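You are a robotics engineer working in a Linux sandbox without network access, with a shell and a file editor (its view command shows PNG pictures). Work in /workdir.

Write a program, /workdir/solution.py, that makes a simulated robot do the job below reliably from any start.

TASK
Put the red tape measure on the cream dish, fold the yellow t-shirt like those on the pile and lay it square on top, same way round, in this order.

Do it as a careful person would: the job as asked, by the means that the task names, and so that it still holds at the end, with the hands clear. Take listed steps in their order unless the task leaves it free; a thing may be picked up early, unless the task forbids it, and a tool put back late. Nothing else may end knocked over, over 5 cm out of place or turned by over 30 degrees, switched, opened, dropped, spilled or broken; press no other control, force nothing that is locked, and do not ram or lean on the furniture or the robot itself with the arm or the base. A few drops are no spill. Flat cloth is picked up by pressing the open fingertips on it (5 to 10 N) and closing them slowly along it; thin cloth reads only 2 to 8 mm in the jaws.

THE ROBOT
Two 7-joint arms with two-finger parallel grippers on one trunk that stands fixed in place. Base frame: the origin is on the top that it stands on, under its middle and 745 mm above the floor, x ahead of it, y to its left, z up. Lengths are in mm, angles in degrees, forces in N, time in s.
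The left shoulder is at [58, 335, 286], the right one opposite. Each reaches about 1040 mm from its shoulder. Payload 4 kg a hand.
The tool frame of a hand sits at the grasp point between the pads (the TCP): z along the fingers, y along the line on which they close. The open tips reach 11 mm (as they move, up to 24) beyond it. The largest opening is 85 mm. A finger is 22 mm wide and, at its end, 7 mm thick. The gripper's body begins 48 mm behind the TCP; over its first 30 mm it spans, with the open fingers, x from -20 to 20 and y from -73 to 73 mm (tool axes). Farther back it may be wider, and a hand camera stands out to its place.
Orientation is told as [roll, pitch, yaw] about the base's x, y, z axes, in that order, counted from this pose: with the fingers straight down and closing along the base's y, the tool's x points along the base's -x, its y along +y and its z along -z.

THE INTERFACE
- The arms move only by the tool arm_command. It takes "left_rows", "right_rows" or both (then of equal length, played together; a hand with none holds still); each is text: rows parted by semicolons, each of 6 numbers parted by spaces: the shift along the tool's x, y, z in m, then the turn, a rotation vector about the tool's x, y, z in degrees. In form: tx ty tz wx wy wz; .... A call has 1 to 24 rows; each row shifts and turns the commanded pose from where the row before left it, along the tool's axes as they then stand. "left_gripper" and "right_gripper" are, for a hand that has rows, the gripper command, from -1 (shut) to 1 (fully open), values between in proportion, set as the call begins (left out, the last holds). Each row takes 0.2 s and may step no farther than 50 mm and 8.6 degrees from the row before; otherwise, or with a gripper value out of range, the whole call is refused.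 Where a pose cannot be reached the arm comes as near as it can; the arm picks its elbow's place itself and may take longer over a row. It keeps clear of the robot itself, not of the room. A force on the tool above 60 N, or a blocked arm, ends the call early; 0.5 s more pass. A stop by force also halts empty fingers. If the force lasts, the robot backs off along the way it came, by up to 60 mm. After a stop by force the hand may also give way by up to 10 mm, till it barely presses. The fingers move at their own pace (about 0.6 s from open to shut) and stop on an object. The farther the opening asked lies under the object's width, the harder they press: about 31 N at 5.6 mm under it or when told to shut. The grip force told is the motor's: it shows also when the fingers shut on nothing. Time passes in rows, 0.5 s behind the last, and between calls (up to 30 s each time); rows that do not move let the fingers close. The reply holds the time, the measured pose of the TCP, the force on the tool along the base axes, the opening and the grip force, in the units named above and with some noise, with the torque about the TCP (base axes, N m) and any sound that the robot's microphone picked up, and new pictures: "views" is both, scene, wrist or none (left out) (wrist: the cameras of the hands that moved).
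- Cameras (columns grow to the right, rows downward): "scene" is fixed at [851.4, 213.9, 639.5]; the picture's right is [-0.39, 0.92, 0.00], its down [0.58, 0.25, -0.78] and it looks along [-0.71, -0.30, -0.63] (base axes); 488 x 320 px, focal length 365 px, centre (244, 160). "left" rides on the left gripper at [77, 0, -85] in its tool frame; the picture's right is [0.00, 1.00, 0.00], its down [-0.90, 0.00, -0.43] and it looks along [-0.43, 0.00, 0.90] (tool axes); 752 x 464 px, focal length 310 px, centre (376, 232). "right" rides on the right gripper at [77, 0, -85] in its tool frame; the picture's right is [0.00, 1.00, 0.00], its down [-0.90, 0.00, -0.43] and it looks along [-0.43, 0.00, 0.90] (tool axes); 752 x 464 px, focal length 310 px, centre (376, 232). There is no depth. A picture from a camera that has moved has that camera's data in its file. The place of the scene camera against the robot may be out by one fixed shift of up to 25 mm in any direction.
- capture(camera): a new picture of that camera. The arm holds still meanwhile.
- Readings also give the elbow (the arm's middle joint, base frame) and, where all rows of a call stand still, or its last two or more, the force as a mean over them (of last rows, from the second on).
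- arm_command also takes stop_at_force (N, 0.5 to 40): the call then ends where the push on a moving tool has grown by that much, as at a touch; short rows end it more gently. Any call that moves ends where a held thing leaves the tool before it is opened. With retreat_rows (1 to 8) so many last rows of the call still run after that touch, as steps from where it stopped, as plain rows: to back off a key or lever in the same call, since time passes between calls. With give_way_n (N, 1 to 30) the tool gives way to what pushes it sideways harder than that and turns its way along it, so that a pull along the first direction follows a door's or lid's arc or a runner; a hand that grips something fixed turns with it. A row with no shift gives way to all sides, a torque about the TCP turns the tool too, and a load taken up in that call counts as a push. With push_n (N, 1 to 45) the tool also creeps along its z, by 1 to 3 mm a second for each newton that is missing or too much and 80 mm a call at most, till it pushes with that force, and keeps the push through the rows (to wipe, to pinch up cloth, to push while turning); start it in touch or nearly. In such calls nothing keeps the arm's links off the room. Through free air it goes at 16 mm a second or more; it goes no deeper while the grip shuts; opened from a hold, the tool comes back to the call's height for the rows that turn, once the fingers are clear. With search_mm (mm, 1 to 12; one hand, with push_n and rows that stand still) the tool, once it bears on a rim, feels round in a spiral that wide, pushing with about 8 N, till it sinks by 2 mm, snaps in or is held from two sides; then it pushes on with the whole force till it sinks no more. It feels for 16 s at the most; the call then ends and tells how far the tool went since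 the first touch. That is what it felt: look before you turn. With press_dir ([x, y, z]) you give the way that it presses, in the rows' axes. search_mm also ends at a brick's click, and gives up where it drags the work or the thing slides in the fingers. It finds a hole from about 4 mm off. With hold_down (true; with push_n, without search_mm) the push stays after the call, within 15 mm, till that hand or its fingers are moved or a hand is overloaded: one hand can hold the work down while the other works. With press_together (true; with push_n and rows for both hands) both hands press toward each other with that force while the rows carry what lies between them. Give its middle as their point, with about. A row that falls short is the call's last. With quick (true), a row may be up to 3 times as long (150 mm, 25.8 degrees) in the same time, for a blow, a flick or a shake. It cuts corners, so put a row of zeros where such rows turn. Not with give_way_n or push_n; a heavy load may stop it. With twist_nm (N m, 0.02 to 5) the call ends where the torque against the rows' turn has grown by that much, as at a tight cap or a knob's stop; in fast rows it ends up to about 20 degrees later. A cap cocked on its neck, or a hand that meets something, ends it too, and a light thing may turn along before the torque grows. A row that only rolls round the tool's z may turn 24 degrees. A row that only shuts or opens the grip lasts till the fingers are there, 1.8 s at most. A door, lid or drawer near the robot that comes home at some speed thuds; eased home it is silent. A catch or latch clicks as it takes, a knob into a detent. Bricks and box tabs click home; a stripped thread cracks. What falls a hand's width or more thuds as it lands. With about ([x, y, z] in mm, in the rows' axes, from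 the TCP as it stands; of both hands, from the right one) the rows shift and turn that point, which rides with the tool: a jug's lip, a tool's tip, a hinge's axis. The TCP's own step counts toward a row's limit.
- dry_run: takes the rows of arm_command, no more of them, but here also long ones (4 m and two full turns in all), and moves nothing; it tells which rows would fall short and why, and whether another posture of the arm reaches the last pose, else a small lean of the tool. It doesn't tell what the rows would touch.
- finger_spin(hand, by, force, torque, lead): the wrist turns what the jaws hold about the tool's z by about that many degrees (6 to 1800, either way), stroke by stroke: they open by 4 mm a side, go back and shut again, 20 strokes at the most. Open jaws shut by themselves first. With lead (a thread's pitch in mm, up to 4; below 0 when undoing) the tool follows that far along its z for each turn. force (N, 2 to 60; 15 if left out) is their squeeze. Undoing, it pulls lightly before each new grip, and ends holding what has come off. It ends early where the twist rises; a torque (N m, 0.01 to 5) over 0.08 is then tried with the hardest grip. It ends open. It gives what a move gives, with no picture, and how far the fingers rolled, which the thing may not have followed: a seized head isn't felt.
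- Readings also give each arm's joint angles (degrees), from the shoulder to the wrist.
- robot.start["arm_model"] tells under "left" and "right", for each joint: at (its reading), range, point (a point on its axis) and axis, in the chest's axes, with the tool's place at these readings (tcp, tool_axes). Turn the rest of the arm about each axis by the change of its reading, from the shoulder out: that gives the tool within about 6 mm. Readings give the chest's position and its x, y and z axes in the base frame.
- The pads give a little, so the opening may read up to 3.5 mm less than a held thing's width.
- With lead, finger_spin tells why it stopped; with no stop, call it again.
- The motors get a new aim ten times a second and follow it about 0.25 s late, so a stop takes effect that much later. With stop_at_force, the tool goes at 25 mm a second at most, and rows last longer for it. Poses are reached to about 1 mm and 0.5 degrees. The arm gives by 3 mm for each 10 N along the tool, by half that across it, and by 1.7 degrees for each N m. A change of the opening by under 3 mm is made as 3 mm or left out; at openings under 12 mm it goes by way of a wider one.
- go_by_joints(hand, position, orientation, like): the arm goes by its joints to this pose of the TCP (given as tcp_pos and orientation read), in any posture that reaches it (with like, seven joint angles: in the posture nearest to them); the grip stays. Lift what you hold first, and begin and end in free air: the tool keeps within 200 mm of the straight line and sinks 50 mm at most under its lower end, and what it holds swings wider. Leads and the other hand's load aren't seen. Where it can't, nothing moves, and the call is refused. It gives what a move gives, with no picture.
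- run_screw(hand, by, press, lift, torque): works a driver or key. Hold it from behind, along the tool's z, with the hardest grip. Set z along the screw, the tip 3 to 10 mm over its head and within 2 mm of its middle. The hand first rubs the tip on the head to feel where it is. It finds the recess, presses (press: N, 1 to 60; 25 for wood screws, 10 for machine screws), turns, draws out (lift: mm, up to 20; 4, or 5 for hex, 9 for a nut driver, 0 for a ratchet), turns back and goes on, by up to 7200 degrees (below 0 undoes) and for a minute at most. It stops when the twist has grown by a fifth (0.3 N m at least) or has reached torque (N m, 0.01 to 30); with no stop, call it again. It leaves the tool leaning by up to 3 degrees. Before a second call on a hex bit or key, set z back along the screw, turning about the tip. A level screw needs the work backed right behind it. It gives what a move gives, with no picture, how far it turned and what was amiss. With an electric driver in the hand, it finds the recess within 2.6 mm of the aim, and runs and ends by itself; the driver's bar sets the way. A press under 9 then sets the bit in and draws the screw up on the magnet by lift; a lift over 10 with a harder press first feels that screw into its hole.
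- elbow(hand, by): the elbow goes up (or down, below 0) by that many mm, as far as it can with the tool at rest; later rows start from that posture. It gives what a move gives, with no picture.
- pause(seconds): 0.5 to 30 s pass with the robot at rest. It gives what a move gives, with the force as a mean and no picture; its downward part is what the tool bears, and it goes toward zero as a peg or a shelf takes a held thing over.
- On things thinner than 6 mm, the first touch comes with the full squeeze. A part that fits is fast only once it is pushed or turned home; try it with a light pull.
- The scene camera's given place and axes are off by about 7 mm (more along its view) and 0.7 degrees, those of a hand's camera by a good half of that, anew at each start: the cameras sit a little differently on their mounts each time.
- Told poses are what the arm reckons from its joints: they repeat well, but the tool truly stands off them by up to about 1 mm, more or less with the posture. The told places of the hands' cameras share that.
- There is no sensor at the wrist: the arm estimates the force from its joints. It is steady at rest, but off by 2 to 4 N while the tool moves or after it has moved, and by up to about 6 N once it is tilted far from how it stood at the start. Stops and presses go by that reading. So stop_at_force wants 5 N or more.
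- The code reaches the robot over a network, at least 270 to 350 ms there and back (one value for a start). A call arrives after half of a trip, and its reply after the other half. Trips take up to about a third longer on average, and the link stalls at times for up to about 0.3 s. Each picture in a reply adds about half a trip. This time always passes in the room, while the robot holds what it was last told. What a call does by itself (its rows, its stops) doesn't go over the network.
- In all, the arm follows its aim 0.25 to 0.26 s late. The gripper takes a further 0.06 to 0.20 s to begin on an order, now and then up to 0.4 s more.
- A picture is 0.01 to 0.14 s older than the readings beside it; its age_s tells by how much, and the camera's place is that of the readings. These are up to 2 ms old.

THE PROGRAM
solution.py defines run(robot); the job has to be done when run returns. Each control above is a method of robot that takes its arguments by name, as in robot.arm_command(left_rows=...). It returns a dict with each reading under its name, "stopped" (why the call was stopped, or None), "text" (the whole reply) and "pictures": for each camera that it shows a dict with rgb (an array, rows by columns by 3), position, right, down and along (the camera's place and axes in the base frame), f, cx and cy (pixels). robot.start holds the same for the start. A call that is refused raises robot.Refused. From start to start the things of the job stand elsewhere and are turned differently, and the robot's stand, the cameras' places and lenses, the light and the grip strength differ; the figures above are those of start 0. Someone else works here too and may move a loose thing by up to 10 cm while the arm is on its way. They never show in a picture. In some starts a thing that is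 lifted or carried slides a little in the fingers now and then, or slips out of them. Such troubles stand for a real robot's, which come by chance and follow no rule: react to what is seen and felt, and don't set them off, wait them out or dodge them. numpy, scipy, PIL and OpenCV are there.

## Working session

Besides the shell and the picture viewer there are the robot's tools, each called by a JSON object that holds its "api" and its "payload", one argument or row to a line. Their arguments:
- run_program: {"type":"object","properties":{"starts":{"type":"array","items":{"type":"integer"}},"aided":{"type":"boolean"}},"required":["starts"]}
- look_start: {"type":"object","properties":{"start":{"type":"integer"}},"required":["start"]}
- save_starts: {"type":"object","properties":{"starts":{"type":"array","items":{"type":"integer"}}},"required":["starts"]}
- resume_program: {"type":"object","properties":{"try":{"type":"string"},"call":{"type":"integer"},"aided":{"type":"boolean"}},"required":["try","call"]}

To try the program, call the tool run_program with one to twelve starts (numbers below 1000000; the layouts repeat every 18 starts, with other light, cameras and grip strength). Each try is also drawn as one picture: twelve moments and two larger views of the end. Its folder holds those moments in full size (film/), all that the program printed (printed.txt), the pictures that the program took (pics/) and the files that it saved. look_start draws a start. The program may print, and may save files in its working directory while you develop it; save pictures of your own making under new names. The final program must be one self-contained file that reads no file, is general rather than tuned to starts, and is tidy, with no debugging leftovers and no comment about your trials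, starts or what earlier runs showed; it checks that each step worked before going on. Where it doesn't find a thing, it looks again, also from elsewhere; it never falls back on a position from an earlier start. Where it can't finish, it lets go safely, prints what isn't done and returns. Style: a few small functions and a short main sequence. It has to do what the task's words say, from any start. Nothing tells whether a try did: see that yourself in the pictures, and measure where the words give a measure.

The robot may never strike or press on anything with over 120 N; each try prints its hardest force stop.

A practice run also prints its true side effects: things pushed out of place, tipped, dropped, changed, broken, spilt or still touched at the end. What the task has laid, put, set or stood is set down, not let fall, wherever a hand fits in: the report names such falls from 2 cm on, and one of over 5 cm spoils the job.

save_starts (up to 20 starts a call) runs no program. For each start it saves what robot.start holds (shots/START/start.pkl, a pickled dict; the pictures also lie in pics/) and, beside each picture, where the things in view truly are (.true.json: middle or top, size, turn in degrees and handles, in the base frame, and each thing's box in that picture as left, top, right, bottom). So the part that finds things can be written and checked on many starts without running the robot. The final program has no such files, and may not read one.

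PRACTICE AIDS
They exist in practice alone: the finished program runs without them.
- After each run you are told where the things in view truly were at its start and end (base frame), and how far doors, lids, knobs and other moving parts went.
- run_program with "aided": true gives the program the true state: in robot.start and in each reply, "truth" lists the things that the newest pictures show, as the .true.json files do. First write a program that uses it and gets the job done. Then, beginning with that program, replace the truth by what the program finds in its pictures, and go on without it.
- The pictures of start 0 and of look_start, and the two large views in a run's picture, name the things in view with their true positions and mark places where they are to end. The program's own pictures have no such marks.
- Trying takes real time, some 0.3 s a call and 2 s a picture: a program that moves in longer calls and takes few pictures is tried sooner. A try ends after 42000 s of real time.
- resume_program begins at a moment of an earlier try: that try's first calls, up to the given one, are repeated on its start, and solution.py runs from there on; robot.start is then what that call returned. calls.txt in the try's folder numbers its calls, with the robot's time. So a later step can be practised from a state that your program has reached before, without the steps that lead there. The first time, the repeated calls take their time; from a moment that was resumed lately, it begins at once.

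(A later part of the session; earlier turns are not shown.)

View /workdir/dev/v.png

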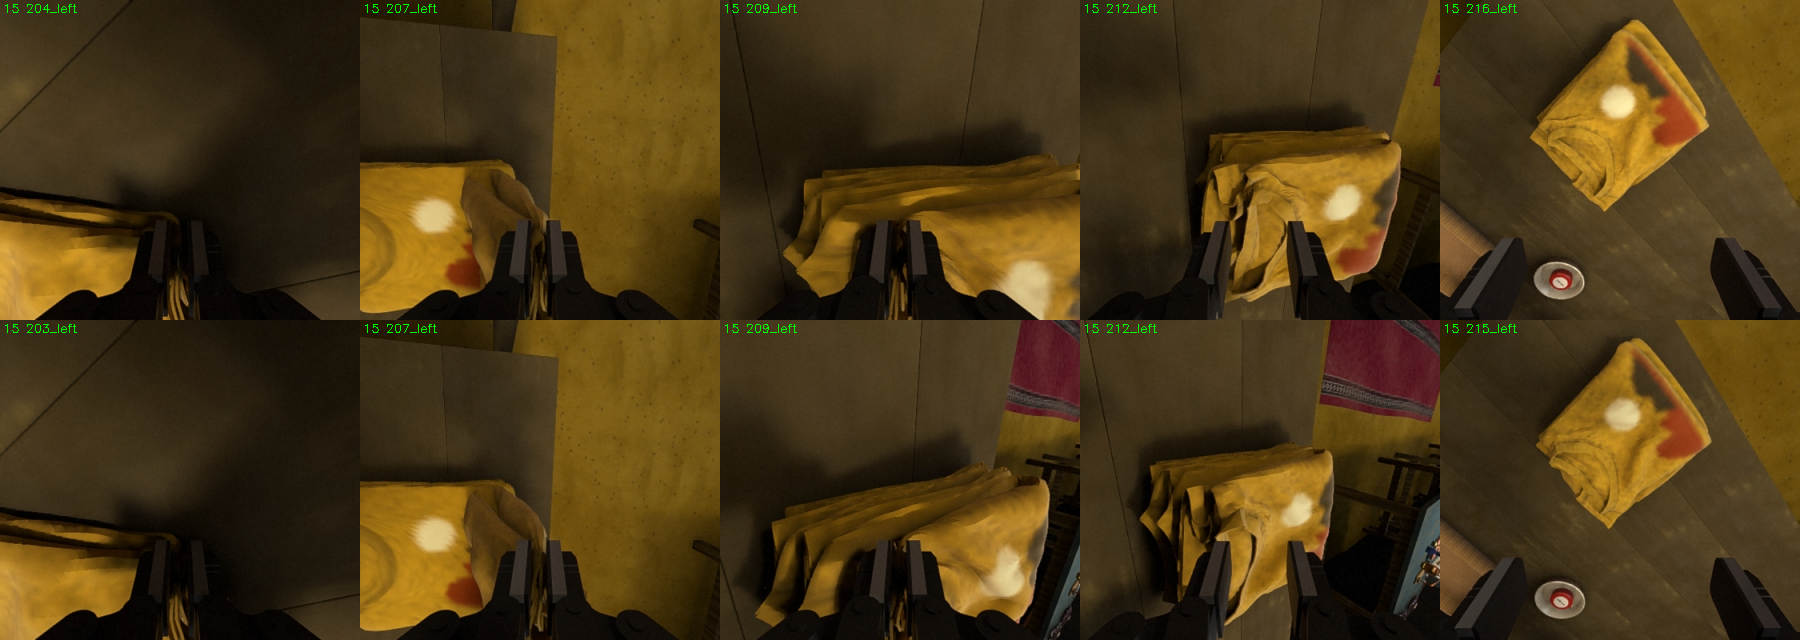

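```bash
cd /workdir; cat dev/parts/a_geometry.py dev/parts/b_vision.py dev/parts/c_table.py
```

```text
"""Put the tape measure on the dish, then fold the t-shirt and lay it on the pile.

Lengths are in mm and angles in degrees. A garment's frame is (x, y, heading): its origin lies
midway between the collar's tips, its own y runs from there to the hem, along the heading.
"""
from collections import namedtuple
from contextlib import suppress
from itertools import product

import cv2
import numpy as np
from numpy.linalg import norm
from scipy.fft import dctn, idctn
from scipy.spatial import ConvexHull, cKDTree
from scipy.spatial.transform import Rotation

HANDS = ("left", "right")
LEFT, RIGHT = 0, 1
SIDE = (1, -1)
SHOULDERS = np.array([(60.0, 332.0, 290.0), (60.0, -332.0, 290.0)])
UPPER_ARM, FOREARM, TCP_TO_TIPS, WIDE_OPEN = 420.8, 314.4, 24.0, 85
FINGERS_DOWN = np.diag([-1.0, 1.0, -1.0])
FEET = [(0, 0, 45), (60, 332, 60), (60, -332, 60)]  # the trunk and the arms' bases: x, y, radius

HALF_WIDTH, FOLDED_LENGTH, PILE_HEIGHT = 90, 216, 55
DISH_RADIUS, DISH_HEIGHT, TAPE_RADIUS, TAPE_HEIGHT = 56, 23, 26, 20
HEM_HALF, LENGTH = 157, 425
CUFF = (243, 112)
NECK = [(0, 12), (50, 0), (62, 15)]
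OPEN_SIDE = NECK + [(128, 45), CUFF, (197, 183), (HEM_HALF, 173), (HEM_HALF, LENGTH)]
FOLDED_SIDE = NECK + [(HALF_WIDTH, 28), (HALF_WIDTH, LENGTH)]
PACKET_SIDE = NECK + [(HALF_WIDTH, 28), (HALF_WIDTH, FOLDED_LENGTH)]


class Setback(Exception):
    """A step did not work; the program looks again and goes on from what it finds."""


# ---------------------------------------------------------------- plane geometry

def vec(angle):
    return np.stack([np.cos(np.radians(angle)), np.sin(np.radians(angle))], -1)


def heading(v):
    return np.degrees(np.arctan2(v[..., 1], v[..., 0]))


def unit(v):
    return v / (norm(v, axis=-1, keepdims=True) + 1e-9)


def wrap(angle, period=360):
    return (angle + period / 2) % period - period / 2


def place(frame, points):
    """Points of a frame, in base coordinates."""
    points, turn = np.asarray(points, float), frame[..., 2]
    return frame[..., :2] + points[..., :1] * vec(turn - 90) + points[..., 1:] * vec(turn)


def local(frame, points):
    """Base coordinates, in a frame."""
    offset, turn = points[..., :2] - frame[..., :2], frame[..., 2]
    return np.stack([(offset * vec(turn - 90)).sum(-1), (offset * vec(turn)).sum(-1)], -1)


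def shifted(frame, point, turn=0):
    return np.array([*place(frame, point), frame[2] + turn])


def resample(polygon, step):
    ring = np.vstack([polygon, polygon[:1]])
    run_length = np.r_[0, np.cumsum(norm(np.diff(ring, axis=0), axis=1))]
    at = np.arange(0, run_length[-1], step)
    return np.stack([np.interp(at, run_length, ring[:, i]) for i in range(2)], 1)


def garment(plus_side, minus_side):
    return np.vstack([plus_side, np.array(minus_side[:0:-1]) * [-1.0, 1.0]])


def area(polygon):
    return cv2.contourArea(polygon.astype(np.float32))


def centroid(polygon):
    moments = cv2.moments(polygon.astype(np.float32))
    return np.array([moments["m10"], moments["m01"]]) / moments["m00"]


def depth_in(polygon, point):
    return cv2.pointPolygonTest(polygon.astype(np.float32), (float(point[0]), float(point[1])), True)


def corner(outline, direction):
    """The outline's farthest point that way, as a frame that points out of it."""
    tip = outline[np.argmax(outline @ vec(direction))]
    return np.array([*tip, heading(tip - outline[norm(outline - tip, axis=1) < 50].mean(0))])


def edge_near(outline, grip, straight):
    """The grip, moved on to the outline: straight along its heading, or else into a corner close by."""
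    across, out = local(grip, outline).T
    merit = np.where(np.hypot(across, out) < 40, out - (3 if straight else 0.35) * np.abs(across), -np.inf)
    if merit.max() == -np.inf:
        raise Setback("the cloth's edge is not where it was")
    return shifted(grip, (0 if straight else across[merit.argmax()], out[merit.argmax()]))


def lack(shortfall):
    return np.maximum(shortfall, 0) ** 2 / 100


def minimise(cost, start, step, halvings):
    """Pattern search; cost takes many candidates at once."""
    moves = np.array(list(product(*((0, -size, size) if size else (0,) for size in step))), float)
    while halvings:
        costs = cost(start + moves)
        start = start + moves[costs.argmin()]
        if costs.argmin() == 0:
            moves, halvings = moves / 2, halvings - 1
    return start, costs[0]


def fit(outline, shape, headings):
    """The frame that lays the shape best on the outline, and the share of both that then agrees."""
    seen, model = resample(outline, 5), resample(shape, 2)
    tree, fits = cKDTree(model), []
    for start in headings:
        frame = np.array([0.0, 0.0, start])
        frame[:2] = centroid(outline) - place(frame, centroid(shape))
        for scale in np.geomspace(60, 10, 50):
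            gap, nearest = tree.query(local(frame, seen))
            weight = 1 / (1 + (gap / scale) ** 2) ** 2
            weight /= weight.sum()
            middle, pairs = weight @ seen, model[nearest]
            spread = (pairs - weight @ pairs).T @ ((seen - middle) * weight[:, None])
            frame[2] = 90 + np.degrees(np.arctan2(spread[0, 1] - spread[1, 0], np.trace(spread)))
            frame[:2] += middle - place(frame, weight @ pairs)
        back_gap = cKDTree(seen).query(place(frame, model))[0]
        fits.append((frame, min(np.mean(gap < 16), np.mean(back_gap < 16)) - gap.mean() / 1000))
    return max(fits, key=lambda found: found[1])


# ---------------------------------------------------------------- pictures

def disc(radius):
    return cv2.getStructuringElement(cv2.MORPH_ELLIPSE, (2 * radius + 1, 2 * radius + 1))


def grown(mask, radius):
    return cv2.dilate(mask.astype(np.uint8), disc(radius)) > 0


def unshaded(image):
    """The image rebuilt from its sharp edges alone, which takes soft shadows out."""
    across, down = np.diff(image, axis=1, append=image[:, -1:]), np.diff(image, axis=0, append=image[-1:])
    sharp = grown(np.hypot(across, down) > 0.06, 1)
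    source = np.diff(across * sharp, axis=1, prepend=0) + np.diff(down * sharp, axis=0, prepend=0)
    rows, columns = (2 * np.cos(np.pi * np.arange(n) / n) - 2 for n in image.shape)
    laplace = rows[:, None] + columns
    laplace[0, 0] = 1
    return idctn(dctn(source) / laplace)


def past_fingers(shape):
    """The pixels of a hand's camera that the open fingers do not hide."""
    half = np.array([(2, 2), (2, 385), (100, 345), (170, 312), (228, 268), (290, 268), (290, 350), (268, 415)])
    polygon = np.vstack([half, (half * [-1, 1] + [shape[1] - 1, 0])[::-1]])
    return cv2.fillPoly(np.zeros(shape, np.uint8), [polygon.astype(np.int32)], 1) > 0


class View:
    """A picture from a hand's camera, with heights counted from the table."""

    def __init__(self, picture, table):
        self.table = table
        self.eye = np.array(picture["position"]) - [0, 0, table.z]
        self.axes = np.array([picture["right"], picture["down"], picture["along"]])
        self.focal, self.centre = picture["f"], np.array([picture["cx"], picture["cy"]]) - 0.5
        self.rgb = picture["rgb"]
        red, green, blue = cv2.split(np.log(cv2.GaussianBlur(self.rgb.astype(np.float32), (0, 0), 1.3) + 3))
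        self.redness, self.yellowness = red - green, green - blue
        self.paleness, self.cloth = blue, unshaded(2 * green - blue)
        self.ground = self.at_height(np.dstack(np.indices(red.shape)[::-1]), 0)
        self.clear = past_fingers(red.shape)

    def at_height(self, pixels, height):
        rays = (pixels - self.centre) / self.focal @ self.axes[:2] + self.axes[2]
        return self.eye[:2] + rays[..., :2] * (height - self.eye[2]) / np.minimum(rays[..., 2:], -0.01)

    def sample(self, image, points, height=0):
        """The image's values at a grid of places, and 0 where they are out of view."""
        ahead = (points - self.eye[:2]) @ self.axes[:, :2].T + (height - self.eye[2]) * self.axes[:, 2]
        pixels = self.centre + self.focal * ahead[..., :2] / np.maximum(ahead[..., 2:], 1)
        return cv2.remap(image.astype(np.float32), pixels.astype(np.float32), None, cv2.INTER_LINEAR)

    def slant(self, points):
        return norm(points[..., :2] - self.eye[:2], axis=-1) / self.eye[2]

    def on_table(self):
        return self.clear & (self.table.margin(self.ground) > 3)

    def wood(self, image, percentile):
        """The image's value on the bare top."""
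        warm = self.on_table() & (self.redness + self.yellowness > 0.4) & (self.rgb[..., 0] > 40)
        return np.percentile(image[warm], percentile) if warm.any() else np.inf

    def blobs(self, mask, height, least_area):
        """For each patch of the mask on the table: its outline at that height, and its pixels."""
        mask = cv2.morphologyEx((mask & self.on_table()).astype(np.uint8), cv2.MORPH_OPEN, disc(2))
        for contour in cv2.findContours(mask, cv2.RETR_EXTERNAL, cv2.CHAIN_APPROX_NONE)[0]:
            outline = self.at_height(contour[:, 0], height)
            if area(outline) > least_area:
                yield outline, cv2.drawContours(np.zeros_like(mask), [contour], 0, 1, -1) > 0

    def red(self):
        """The pixels of the tape measure, and of the red rock printed on the shirts' fronts."""
        redder, yellower = (image - self.wood(image, 30) for image in (self.redness, self.yellowness))
        return (redder > np.maximum(0.4, yellower / 2)) & self.on_table()

    def rock(self, cloth):
        """The pixels of a shirt that belong to the rock in its print."""
        return cloth & (self.redness > np.median(self.redness[cloth]) + 0.33)

    def cloths(self, height=4):
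        """The yellow garments, as blobs."""
        level, red = self.cloth - self.wood(self.cloth, 12), grown(self.red(), 4)
        for _, inside in self.blobs((level > 0.55) & (self.yellowness > 0.55), height, 2500):
            around = grown(inside, 3)
            ring = grown(inside, 14) & ~around & self.on_table()
            wood = np.median(level[ring]) if ring.any() else 0
            cut = wood + min((np.median(level[inside]) - wood) / 2, 0.7)
            yellow = self.yellowness > 0.6 * np.median(self.yellowness[inside])
            hull = cv2.fillConvexPoly(np.zeros(inside.shape, np.uint8), cv2.convexHull(cv2.findNonZero(inside.astype(np.uint8))), 1)
            yield from self.blobs(around & yellow & (level > cut) | red & (hull > 0), height, 2500)

    def rounds(self, image, radius, height, least_step):
        """The middle of the round thing of that size, if there is one, at whose rim the image steps down all around."""
        cell, band = 2.0, 7
        grid = self.eye[:2] + np.dstack(np.mgrid[-500:500:cell, -500:500:cell])
        plan, offsets = self.sample(image, grid, height), cell * np.dstack(np.mgrid[-34:35, -34:35])
        rim, sectors, steps = norm(offsets, axis=-1) - radius, heading(offsets) % 360 // 30, []
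        for sector in range(12):
            inner, outer = ((sectors == sector) & (np.abs(rim - side * band / 2) < band / 2) for side in (-1, 1))
            steps.append(cv2.filter2D(plan, -1, inner / inner.sum() - outer / outer.sum()))
        whole = ~grown(self.sample(self.clear, grid, height) < 0.5, int(radius / cell)) & (self.table.margin(grid) > 0)
        step = np.sort(steps, 0)[1:7].mean(0) * whole * (clearance(grid, FEET + self.table.things.get("pile", [])) > radius - 10)
        return [grid[step == step.max()][0]] if step.max() > least_step else []

    def tapes(self):
        return self.rounds(self.redness + (self.paleness - self.yellowness.clip(max=0.7)) / 4, TAPE_RADIUS, TAPE_HEIGHT - 5, 0.15)

    def dishes(self):
        return self.rounds(self.paleness, DISH_RADIUS, DISH_HEIGHT - 1, 0.33)

    def piles(self):
        """Each folded shirt that lies face up: its middle, and the heading away from its collar."""
        for outline, inside in self.cloths(PILE_HEIGHT - 8):
            rock = np.argwhere(self.rock(inside))[:, ::-1]
            if len(rock) > 30 and 25000 < area(outline) < 70000:
                guess = heading(self.at_height(rock, PILE_HEIGHT).mean(0) - centroid(outline)) + 45
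                frame, agreement = fit(outline, garment(PACKET_SIDE, PACKET_SIDE), guess + np.array([-20, 0, 20]))
                if agreement > 0.5:
                    yield shifted(frame, (0, FOLDED_LENGTH / 2))


class Chart:
    """A plan of the cloth on the table; each cell is taken from the view that sees it most steeply."""

    def __init__(self, table):
        self.grid = np.dstack(np.mgrid[-200:1000:2.0, -900:900:2.0])
        self.beside_pile = clearance(self.grid, table.things["pile"]) > 12
        self.slant = np.where(table.margin(self.grid) > 3, np.inf, 0)
        self.cloth, self.print = np.zeros((2, *self.slant.shape), np.uint8)

    def add(self, view, height):
        cloth, rock = np.zeros((2, *view.clear.shape), bool)
        for _, inside in view.cloths():
            cloth |= inside
            rock |= view.rock(inside)
        slant = view.slant(self.grid)
        better = (view.sample(view.clear, self.grid, height) > 0.9) & (slant < np.minimum(self.slant, 0.9))
        self.slant[better] = slant[better]
        for plan, mask in ((self.cloth, cloth), (self.print, rock)):
            plan[better] = (self.beside_pile & (view.sample(mask, self.grid, height) > 0.5))[better]

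    def garment_near(self, spot):
        """Its outline, those points of it that border on what was not seen, and whether its print shows."""
        cloth = cv2.morphologyEx(self.cloth, cv2.MORPH_OPEN, disc(2))
        rings = [tuple(ring[:, 0, ::-1].T) for ring in cv2.findContours(cloth, cv2.RETR_EXTERNAL, cv2.CHAIN_APPROX_NONE)[0]]
        rings = [ring for ring in rings if area(self.grid[ring]) > 12000]
        if not rings:
            return None, [], False
        ring = max(rings, key=lambda ring: depth_in(self.grid[ring], spot))
        return self.grid[ring], self.grid[ring][grown(self.slant == np.inf, 2)[ring]], self.print.sum() > 100


# ---------------------------------------------------------------- the table and the room on it

def clearance(points, discs):
    discs = np.array(discs, float)
    return (norm(points[..., None, :2] - discs[:, :2], axis=-1) - discs[:, 2]).min(-1)


def colour_steps(view, grid):
    """For each cell of the table's plane: the strength (to 1) and doubled direction of a step in colour."""
    red, green, blue = cv2.split(np.log(cv2.blur(cv2.medianBlur(view.rgb, 7).astype(np.float32), (3, 3)) + 6))
    seen = ~grown(view.sample(view.clear, grid) < 0.5, 3)
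    step = 0
    for channel in (green, 2 * (red - green), green - blue):
        along_x, along_y = np.gradient(cv2.GaussianBlur(view.sample(channel, grid), (0, 0), 0.8))
        step = step + (along_x + 1j * along_y) ** 2
    return seen * np.clip(np.abs(step) ** 0.5 / 0.03 - 1, 0, 1) * np.exp(1j * np.angle(step))


def remoteness(hand, spots):
    """How hard it is for an upright hand to work at these spots."""
    reach = norm(spots - SHOULDERS[hand, :2], axis=-1)
    return lack(250 - reach) / 6 + lack(reach - 690) / 2 + lack(70 - clearance(spots, FEET)) + lack(70 - spots[..., 0]) / 2


def awkwardness(pairs):
    """How hard it is for the left and the right hand to work at these pairs of spots together."""
    arms = pairs - SHOULDERS[:, :2]
    across = pairs[..., ::-1, :] - SHOULDERS[:, :2]
    along = np.clip((across * arms).sum(-1) / (arms ** 2 + 1).sum(-1), 0, 1)
    in_the_way = lack(140 - norm(across - along[..., None] * arms, axis=-1)).sum(-1)
    crossed = lack(10 + (norm(arms, axis=-1) - norm(across, axis=-1)).sum(-1))
    return in_the_way + crossed + remoteness(LEFT, pairs[..., LEFT, :]) + remoteness(RIGHT, pairs[..., RIGHT, :])


def handling(frames, holds, first_hands=(LEFT, RIGHT)):
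    """The awkwardness of a series of two-handed holds in each frame; first_hands may take the first spot of each."""
    pairs = place(frames[:, None, None], holds)
    return np.min([awkwardness(pairs[:, :, ::SIDE[hand]]).sum(-1) for hand in first_hands], 0)


class Table:
    """The top's height in the base frame, its edges as outward normals and distances, and what stands on it."""

    def __init__(self):
        self.z, self.normals, self.distances = -4.0, vec(np.arange(0, 360, 90)), np.full(4, 1200.0)
        self.things = {"robot": FEET}

    def margin(self, points):
        return (self.distances - points @ self.normals.T).min(-1)

    def discs(self):
        return np.vstack(list(self.things.values())).astype(float)

    def room(self, points):
        return np.minimum(self.margin(points), clearance(points, self.discs()))

    def spots(self, spacing):
        """Places all over the part of the top that the hands reach."""
        spots = np.array(list(product(range(30, 850, spacing), range(-750, 751, spacing))), float)
        return spots[(self.margin(spots) > 50) & (np.minimum(remoteness(LEFT, spots), remoteness(RIGHT, spots)) < 10)]

    def lookouts(self):
        return [spot for spot in np.array(list(product((250.0, 520.0), (0, 280, -280, 560, -560)))) if self.margin(spot) > -50]

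    def crowding(self, frames, zone, may_overhang=False):
        """How far a convex zone of each frame runs into things or over the edge."""
        sides, discs = ConvexHull(zone).equations, self.discs()
        outside = (local(frames[:, None], discs) @ sides[:, :2].T + sides[:, 2]).max(-1)
        gaps = [(outside - discs[:, 2]).min(-1)]
        if not may_overhang:
            gaps.append(self.margin(place(frames[:, None], zone)).min(-1))
        return sum(lack(10 - gap) + lack(50 - gap) / 40 for gap in gaps)

    def best_site(self, cost):
        """The frame on the table with the least cost, and that cost."""
        spots = self.spots(40)
        frames = np.vstack([np.c_[spots - LENGTH / 2 * vec(turn), np.full(len(spots), turn)] for turn in range(0, 360, 20)])
        starts = frames[np.argsort(cost(frames))[:8]]
        return min((minimise(cost, start, (16, 16, 6), 3) for start in starts), key=lambda found: found[1])

    def find_edges(self, views):
        """An edge is a long straight step in colour that two views put in the same place."""
        cell, shortest = 4.0, 200
        grid = np.dstack(np.mgrid[-500:1100:cell, -1000:1000:cell])
        steps = np.array([colour_steps(view, grid) for view in views])
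        marked = (np.abs(steps) > 0.2).sum(0) >= 2
        points, steps = grid[marked], steps[:, marked]
        best = (0, self.normals, self.distances)
        for angle in np.arange(0, 90, 0.5):
            normals, distances, total = vec(angle + np.arange(0, 360, 90)), [], 0
            for normal in normals:
                agree = np.clip(4 * (steps / complex(*normal) ** 2).real - 3 * np.abs(steps), 0, 1)
                least = max(normal @ foot[:2] + foot[2] for foot in FEET) - 15
                edges = np.arange(least, least + 900, cell)
                length = cell * np.histogram(points @ normal, edges, weights=np.sort(agree, 0)[-2])[0]
                length = np.convolve(length, [0.25, 0.5, 0.25], "same")
                first = np.argmax(length > max(shortest, 0.6 * length.max()))
                peak = first + np.argmax(length[first:first + 4])
                distances.append(edges[peak] + cell / 2 if length[peak] > shortest else 1200.0)
                total += length[peak]
            best = max(best, (total, normals, np.array(distances)), key=lambda found: found[0])
        _, self.normals, self.distances = best
```

```bash
cd /workdir; cat dev/parts/d_arms.py dev/parts/e_cloth.py
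```

```text
# ---------------------------------------------------------------- the arms

# The robot's shape as balls (x, y, z, radius): a hand in its own axes from the fingertips, and what is fixed.
HAND_BALLS = np.array([(0, 0, -15, 15), (0, 35, -85, 28), (0, -35, -85, 28), (70, 0, -120, 34),
                       (0, 0, -140, 48), (0, 0, -200, 52), (0, 0, -265, 54), (0, 0, -334, 60)], float)
FIXED_BALLS = np.array([(0, 0, z, 45 if z < 100 else 34) for z in range(20, 900, 55)] +
                       [(60, y, z, 58 if z < 200 else 80) for y in (332, -332) for z in range(40, 300, 62)], float)
ARM_RADII = np.r_[HAND_BALLS[:, 3], np.full(10, 60)]
WRIST, ELBOW = 7, 12
STILL = "0 0 0 0 0 0"


def pose(spot, height, yaw, lean=(0, 0)):
    """Where the fingertips are, the yaw, and the way (in degrees) that the fingers point off the vertical."""
    return np.array([spot[0], spot[1], height, yaw, *lean], float)


def parked(hand):
    return pose((320, 420 * SIDE[hand]), 320, 180)


def easy_yaw(hand, spot, yaw, period=360):
    """The yaw, give or take whole periods, that is nearest to the middle of the wrist's range."""
    middle = heading(spot[:2] - SHOULDERS[hand, :2]) + 180
    return middle + wrap(yaw - middle, period)


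def tool_axes(poses):
    lean = Rotation.from_rotvec(poses[:, 4:] @ [[0, -1, 0], [1, 0, 0]], degrees=True)
    return (lean * Rotation.from_euler("z", poses[:, 3:4], degrees=True)).as_matrix() @ FINGERS_DOWN


def overlap(balls, radii, others, other_radii):
    gaps = norm(balls[..., None, :] - others[..., None, :, :], axis=-1) - radii[:, None] - other_radii
    return lack(-gaps.min((-1, -2)))


def arm_shape(hand, poses):
    """The arm's balls, elbow up, and by how much each pose overtaxes its joints or meets what is fixed."""
    axes = tool_axes(poses)
    balls = poses[:, None, :3] + HAND_BALLS[:, :3] @ axes.transpose(0, 2, 1)
    wrist = balls[:, -1] - SHOULDERS[hand]
    span, out = norm(wrist, axis=1), unit(wrist)
    along = np.minimum((UPPER_ARM ** 2 - FOREARM ** 2 + span ** 2) / (2 * span), UPPER_ARM)[:, None]
    elbow = along * out + np.sqrt(UPPER_ARM ** 2 - along ** 2) * unit([0, 0, 1] - out * out[:, 2:])
    forearm = np.einsum("ni,nij->nj", unit(wrist - elbow), axes)
    bend = np.degrees(np.arccos(forearm[:, 2]))
    twist = poses[:, 3] - heading(wrist) - 180
    twist = twist + wrap(heading(forearm) - twist)
    shares = np.arange(1, 6)[:, None] / 5
    links = np.hstack([wrist[:, None] + shares * (elbow - wrist)[:, None], (1 - shares) * elbow[:, None]])
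    balls = np.hstack([balls, SHOULDERS[hand] + links])
    joints = lack(span - 712) + lack(262 - span) + lack(160 - norm(wrist[:, :2], axis=1)) + lack(-wrist[:, 0])
    joints += 16 * lack(bend - 110) + 4 * lack(18 - bend) + lack(np.abs(twist) - 140) / 4
    low = lack(HAND_BALLS[1:, 3] + 10 - balls[:, 1:len(HAND_BALLS), 2]).max(1)
    return balls, joints + low + overlap(balls[:, :ELBOW], ARM_RADII[:ELBOW], FIXED_BALLS[:, :3], FIXED_BALLS[:, 3])


def strain(pairs):
    (left, left_strain), (right, right_strain) = arm_shape(LEFT, pairs[:, LEFT]), arm_shape(RIGHT, pairs[:, RIGHT])
    return left_strain + right_strain + overlap(left, ARM_RADII, right, ARM_RADII)


def settle(pair, hands, first_leans):
    """The two poses with the given hands leant as little as lets the arms take them, and the cost of that."""
    def leant(leans):
        return np.dstack([np.broadcast_to(pair[:, :4], (len(leans), 2, 4)), leans.reshape(-1, 2, 2)])

    def cost(leans):
        change = leans.reshape(-1, 2, 2) - pair[:, 4:]
        one_finger_up = (change * vec(pair[:, 3] + 90)).sum(-1) ** 2 * 20 * np.exp(-pair[:, 2] / 25)
        return ((change ** 2).sum(-1) + one_finger_up).sum(-1) / 100 + 50 * strain(leant(leans))

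    if strain(pair[None])[0] < 0.01:
        return pair, 0.0
    free = np.repeat([hand in hands for hand in (LEFT, RIGHT)], 2)
    leans, least = minimise(cost, np.where(free, first_leans.ravel(), pair[:, 4:].ravel()), 8 * free, 4)
    return leant(leans[None])[0], least


def between(start, end, share, hands):
    """Part of the way from one pair of poses to another; if both hands move, the line between them turns evenly."""
    pair = start + share * (end - start)
    if len(hands) == 2:
        lines = np.array([start[LEFT, :2] - start[RIGHT, :2], end[LEFT, :2] - end[RIGHT, :2]])
        weights = np.array([1 - share, share])
        half = weights @ norm(lines, axis=1) / 2 * vec(90 + weights @ wrap(heading(lines) - 90))
        pair[:, :2] = pair[:, :2].mean(0) + [half, -half]
    return pair


def detour(start, end, hands):
    """Paths from one pair of poses to another that bow out in front of the trunk and the shoulders."""
    pairs = np.array([between(start, end, share, hands) for share in (0, 0.12, 0.35, 0.65, 0.88, 1)])
    limits = [stop[:, 0] + 4 * np.abs(pairs[..., 1] - stop[:, 1]) for stop in (start, end)]
    pairs[..., 0] = np.maximum(pairs[..., 0], np.min(limits, 0).clip(max=250))
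    return {hand: pairs[:, hand] for hand in hands}


def keyframes(paths, others):
    """Each hand's poses, paired with the other hand's."""
    count = len(next(iter(paths.values())))
    return np.stack([paths[hand] if hand in paths else [others[hand]] * count for hand in (LEFT, RIGHT)], 1)


def route(start, paths, step):
    """Pairs of poses along the paths, no farther apart than a row may step."""
    coarse = [start]
    for key in keyframes(paths, start):
        last = coarse[-1]
        key = settle(key, paths, last[:, 4:])[0]
        count = int(max(norm((key - last)[:, :3], axis=1).max() / step, np.abs(key - last)[:, 3].max() / 16)) + 1
        for share in np.arange(1, count) / count:
            pair = between(last, key, share, paths)
            coarse.append(settle(pair, paths, pair[:, 4:])[0])
        coarse.append(key)
    if strain(np.array(coarse))[2:].max(initial=0) > 6:
        raise Setback("the arms have no way there")
    fine = [start]
    for last, pair in zip(coarse, coarse[1:]):
        change = pair - last
        turn = Rotation.from_matrix(tool_axes(last).transpose(0, 2, 1) @ tool_axes(pair)).magnitude()
        count = int(max(norm(change[:, :3], axis=1).max() / 46, np.degrees(turn).max() / 8.3)) + 1
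        fine += [last + change * share for share in np.arange(1, count + 1) / count]
    return np.array(fine)


def rows(poses):
    axes = tool_axes(poses)
    shifts = np.einsum("ni,nij->nj", np.diff(poses[:, :3] - TCP_TO_TIPS * axes[:, :, 2], axis=0), axes[:-1])
    turns = Rotation.from_matrix(axes[:-1].transpose(0, 2, 1) @ axes[1:]).as_rotvec(degrees=True)
    return [" ".join(f"{value:.6f}" for value in row) for row in np.hstack([shifts / 1000, turns])]


class Arms:
    """Both arms. A path is a list of poses, and paths are given as {hand: path}."""

    def __init__(self, robot, table):
        self.robot, self.table, self.reading = robot, table, robot.start
        self.holding = set()
        self.poses = np.array([pose(self.read(hand, "tcp_pos"), 0, 0) for hand in (LEFT, RIGHT)])
        for hand in (LEFT, RIGHT):
            azimuth = heading(self.poses[hand, :2] - SHOULDERS[hand, :2])
            self.poses[hand, 3] = azimuth + 180 - SIDE[hand] * self.read(hand, "joint angles")[6]
        self.take(robot.start)

    def read(self, hand, name):
        return np.array(self.reading[f"{HANDS[hand]}_{name}"], float)

    def take(self, reading):
        self.reading = reading
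        for hand in (LEFT, RIGHT):
            turn = Rotation.from_euler("xyz", self.read(hand, "orientation"), degrees=True)
            fingers = turn.apply([0, 0, -1])
            lean = unit(fingers[:2]) * np.degrees(np.arctan2(norm(fingers[:2]), -fingers[2]))
            yaw = heading((Rotation.from_rotvec([-lean[1], lean[0], 0], degrees=True) * turn).apply([1, 0, 0]))
            tips = self.read(hand, "tcp_pos") + TCP_TO_TIPS * fingers
            self.poses[hand] = pose(tips, tips[2] - self.table.z, self.poses[hand, 3] + wrap(yaw - self.poses[hand, 3]), lean)

    def send(self, hand_rows, opening=None, **options):
        for first in range(0, len(next(iter(hand_rows.values()))), 24):
            call = {f"{HANDS[hand]}_rows": ";".join(own[first:first + 24]) for hand, own in hand_rows.items()}
            if opening is not None and first == 0:
                call.update({f"{HANDS[hand]}_gripper": 2 * opening / WIDE_OPEN - 1 for hand in hand_rows})
            self.take(self.robot.arm_command(**call, **options))
            if any(self.read(hand, "gripper_width") < 0.7 for hand in self.holding):
                raise Setback("a hand has lost its hold")
            if self.reading["stopped"]:
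                if "stop_at_force" in options and "as much as" in self.reading["stopped"]:
                    return
                raise Setback(self.reading["stopped"])
            if "out of reach" in self.reading["text"]:
                raise Setback("an arm fell short")

    def move(self, paths, opening=None, step=45, rest=0, **options):
        pairs = route(self.poses, paths, step)
        self.send({hand: rows(pairs[:, hand]) + [STILL] * rest for hand in paths}, opening, **options)

    def stay(self, hands, count, opening=None, **options):
        self.send({hand: [STILL] * count for hand in hands}, opening, **options)

    def raised(self, hand, height):
        return pose(self.poses[hand], height, self.poses[hand, 3])

    def unwind(self, hand):
        """Brings the elbow back up, and the shoulder's joints back where they have wound up against each other."""
        angles = self.read(hand, "joint angles")
        balls = arm_shape(hand, self.poses[[hand]])[0][0]
        if abs(angles[2]) > 50 or norm(self.read(hand, "elbow") - balls[ELBOW]) > 50:
            azimuth = heading(balls[WRIST] - SHOULDERS[hand])
            tilt = np.degrees((balls[ELBOW] - SHOULDERS[hand])[:2] @ vec(azimuth) / UPPER_ARM)
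            like = np.array([-SIDE[hand] * azimuth, tilt, 0, angles[3], 0, angles[5], angles[6]])
            here = {"position": self.read(hand, "tcp_pos").tolist(), "orientation": self.read(hand, "orientation").tolist()}
            with suppress(self.robot.Refused):
                self.take(self.robot.go_by_joints(hand=HANDS[hand], like=like.tolist(), **here))

    def easiest(self, options):
        """Of several sets of paths, the one that needs the least leaning and travel."""
        def cost(paths):
            keys = keyframes(paths, [self.poses[hand] if hand in self.holding else parked(hand) for hand in (LEFT, RIGHT)])
            keys = keys[np.unique(np.linspace(0, len(keys) - 1, 5).round().astype(int))]
            travel = sum(norm((keys[0, hand] - self.poses[hand])[:4] * [1, 1, 1, 3]) for hand in paths)
            twist = np.abs(keys[..., 3] - heading(keys[..., :2] - SHOULDERS[:, :2]) - 180)[:, list(paths)].max(0)
            return sum(settle(key, paths, key[:, 4:])[1] for key in keys) + travel / 2000 + sum(twist / 300 + lack(twist - 100))
        return min(options, key=cost)

    def approach(self, poses, opening=WIDE_OPEN):
        """Brings empty hands to poses in free air, and an idle hand out of their way."""
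        empty = [hand for hand in (LEFT, RIGHT) if hand not in self.holding]
        start, end = self.poses.copy(), self.poses.copy()
        for hand in empty:
            start[hand], end[hand] = self.raised(hand, max(start[hand, 2], 130)), poses.get(hand, parked(hand))
        self.move(detour(start, end, empty), opening)
        for hand in empty:
            self.unwind(hand)

    def view(self, hand):
        return View(self.robot.capture(camera=HANDS[hand])["pictures"][HANDS[hand]], self.table)

    def look(self, spot, height=330):
        """A view of the spot from straight above, or from as near to that as the robot's own body allows."""
        spot = np.array(spot[:2], float)
        while clearance(spot, FEET) < 95 or spot[0] < 90:
            spot[0] += 10
        options = [{hand: [pose(spot, height, easy_yaw(hand, spot, yaw))]}
                   for hand in (LEFT, RIGHT) if hand not in self.holding for yaw in range(0, 360, 45)]
        (hand, path), = self.easiest(options).items()
        self.approach({hand: path[0]})
        return self.view(hand)

    def release(self, ways, opening=28):
        """Opens the hands and draws each away along its own heading, then up."""
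        self.holding.clear()
        self.stay(ways, 1, opening)
        self.move({hand: [self.poses[hand] + pose(out * vec(way), up, 0) for out, up in ((18, 5), (40, 15), (45, 100))]
                   for hand, way in ways.items()})


# ---------------------------------------------------------------- handling cloth
# A grip is a frame on the cloth's edge that points out of the cloth.

HOVER, PRESS = 190, 9


def pinch_pose(grip, bite):
    return pose(place(grip, (0, -bite)), 0, grip[2] + 90)


def half_turns(paths):
    """The paths with each hand either way round, turning as little as it can against the line between the hands."""
    paths = {hand: np.array(path) for hand, path in paths.items()}
    line = wrap(heading(paths[LEFT] - paths[RIGHT]) - 90) if len(paths) == 2 else 0
    for hand, path in paths.items():
        path[:, 3] = line + np.unwrap(path[:, 3] - line, period=180)
    choices = [[path + pose((0, 0), 0, easy_yaw(hand, path.mean(0), path[:, 3].mean() + turn) - path[:, 3].mean()) for turn in (0, 180)]
               for hand, path in paths.items()]
    return [dict(zip(paths, choice)) for choice in product(*choices)]


def sight(arms, grips, yaws, height, straight=False):
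    """The grips as each hand's own camera finds them from above."""
    arms.approach({hand: pose(grip, HOVER, yaws[hand]) for hand, grip in grips.items()})
    found = {}
    for hand, grip in grips.items():
        outlines = [outline for outline, _ in arms.view(hand).cloths(height)]
        if not outlines:
            raise Setback("no cloth under the hand")
        found[hand] = edge_near(np.vstack(outlines), grip, straight)
    return found


def pinch(arms, grips, yaws, bite, thickness=2):
    """One finger pins the cloth while the other slides up to it over the table and takes all its layers."""
    def jaws(hand, width, height=0):
        tilt = -vec(grips[hand][2]) * min(np.degrees(np.arctan2(thickness, width + 7)), 2.5 * thickness)
        return pose(place(grips[hand], (0, width / 2 - bite)), thickness / 2 + height, yaws[hand], tilt)

    widths = np.r_[np.linspace(bite + 20, 26, 2 + (bite > 30)), 0]
    arms.move({hand: [jaws(hand, widths[0], height) for height in (90, 28, 10, 1)] for hand in grips}, widths[0])
    arms.stay(grips, 3, push_n=PRESS)
    for wider, width in zip(widths, widths[1:]):
        steps = {hand: arms.poses[hand] + np.linspace(0, jaws(hand, max(width, thickness)) - jaws(hand, wider), 2) for hand in grips}
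        arms.send({hand: rows(step) + [STILL] for hand, step in steps.items()}, width, push_n=PRESS)
    arms.holding.update(grips)
    if any(arms.read(hand, "gripper_width") < 0.7 for hand in grips):
        raise Setback("the fingers shut on nothing")


def grasp(arms, grips, paths, bite, thickness=2, straight=False):
    """Pinches the cloth with the hands turned to suit the paths that follow, and returns those paths."""
    paths = arms.easiest(half_turns({hand: [pinch_pose(grip, bite), *paths[hand]] for hand, grip in grips.items()}))
    yaws = {hand: path[0, 3] for hand, path in paths.items()}
    found = sight(arms, grips, yaws, thickness + 3, straight)
    pinch(arms, found, yaws, bite, thickness)
    fading = np.linspace(1, 0, len(next(iter(paths.values()))))[:, None] ** 2
    return {hand: (path + fading * pose(found[hand] - grips[hand], 0, 0))[1:] for hand, path in paths.items()}


def lay(arms, paths):
    """Carries the held cloth along the paths and lets go of it at their end."""
    arms.move(paths, step=36)
    arms.release({hand: heading(path[-1] - path[-3]) for hand, path in paths.items()})


def share_out(grips, paths, first_hands=(LEFT, RIGHT)):
    """Two grips and their paths, each given to the hand that it suits."""
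    spots = np.stack([np.vstack([grip[:2], np.array(path)[:, :2]]) for grip, path in zip(grips, paths)], 1)
    first = min(first_hands, key=lambda hand: awkwardness(spots[:, ::SIDE[hand]]).sum())
    return dict(zip((first, 1 - first), grips)), dict(zip((first, 1 - first), paths))


def sweep(frame, across, hang):
    """The path that lays hanging cloth out behind a hand, which ends on the frame's x axis."""
    stations = ((hang + 70, hang + 25), (hang - 20, hang - 55), (40, 22), (0, 6))
    return [pose(place(frame, (across, -back)), height, frame[2] + 90) for back, height in stations]


def arc(start, end, yaw, rise, top):
    """The path that turns a flap over from one spot to another."""
    return [pose(start + (end - start) * (1 - np.cos(angle)) / 2, 3 + rise * norm(end - start) / 2 * np.sin(angle) + top * min(angle, 1), yaw)
            for angle in np.linspace(0, np.pi, 15)[1:]]


def let_go(arms):
    """Sets down whatever is held, where there is room if it hangs, and lifts the hands clear."""
    hands = [hand for hand in arms.holding if arms.read(hand, "gripper_width") > 0.7]
    arms.holding.clear()
    try:
        if hands and arms.poses[hands, 2].max() > 150:
            spots = arms.table.spots(30)
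            spot = spots[np.argmax(arms.table.room(spots) - sum(remoteness(hand, spots) for hand in hands))]
            shift = pose(spot - arms.poses[hands, :2].mean(0), 0, 0)
            arms.move({hand: [arms.raised(hand, 420) + shift if hand in hands else parked(hand)] for hand in (LEFT, RIGHT)})
        if hands:
            arms.move({hand: [arms.raised(hand, min(arms.poses[hand, 2], 90))] for hand in hands})
            arms.move({hand: [arms.raised(hand, min(arms.poses[hand, 2], 20))] for hand in hands}, stop_at_force=6)
    except Setback:
        pass
    low = [hand for hand in (LEFT, RIGHT) if hand in hands or arms.poses[hand, 2] < 150]
    try:
        if low:
            arms.move({hand: [arms.poses[hand] + pose((0, 0), 4, 0)] for hand in low})
            arms.stay(low, 1, min(WIDE_OPEN, max(arms.read(hand, "gripper_width") for hand in low) + 25))
            arms.move({hand: [arms.poses[hand] + pose((0, 0), max(0, 150 - arms.poses[hand, 2]), 0)] for hand in low})
    except Setback:
        pass
```

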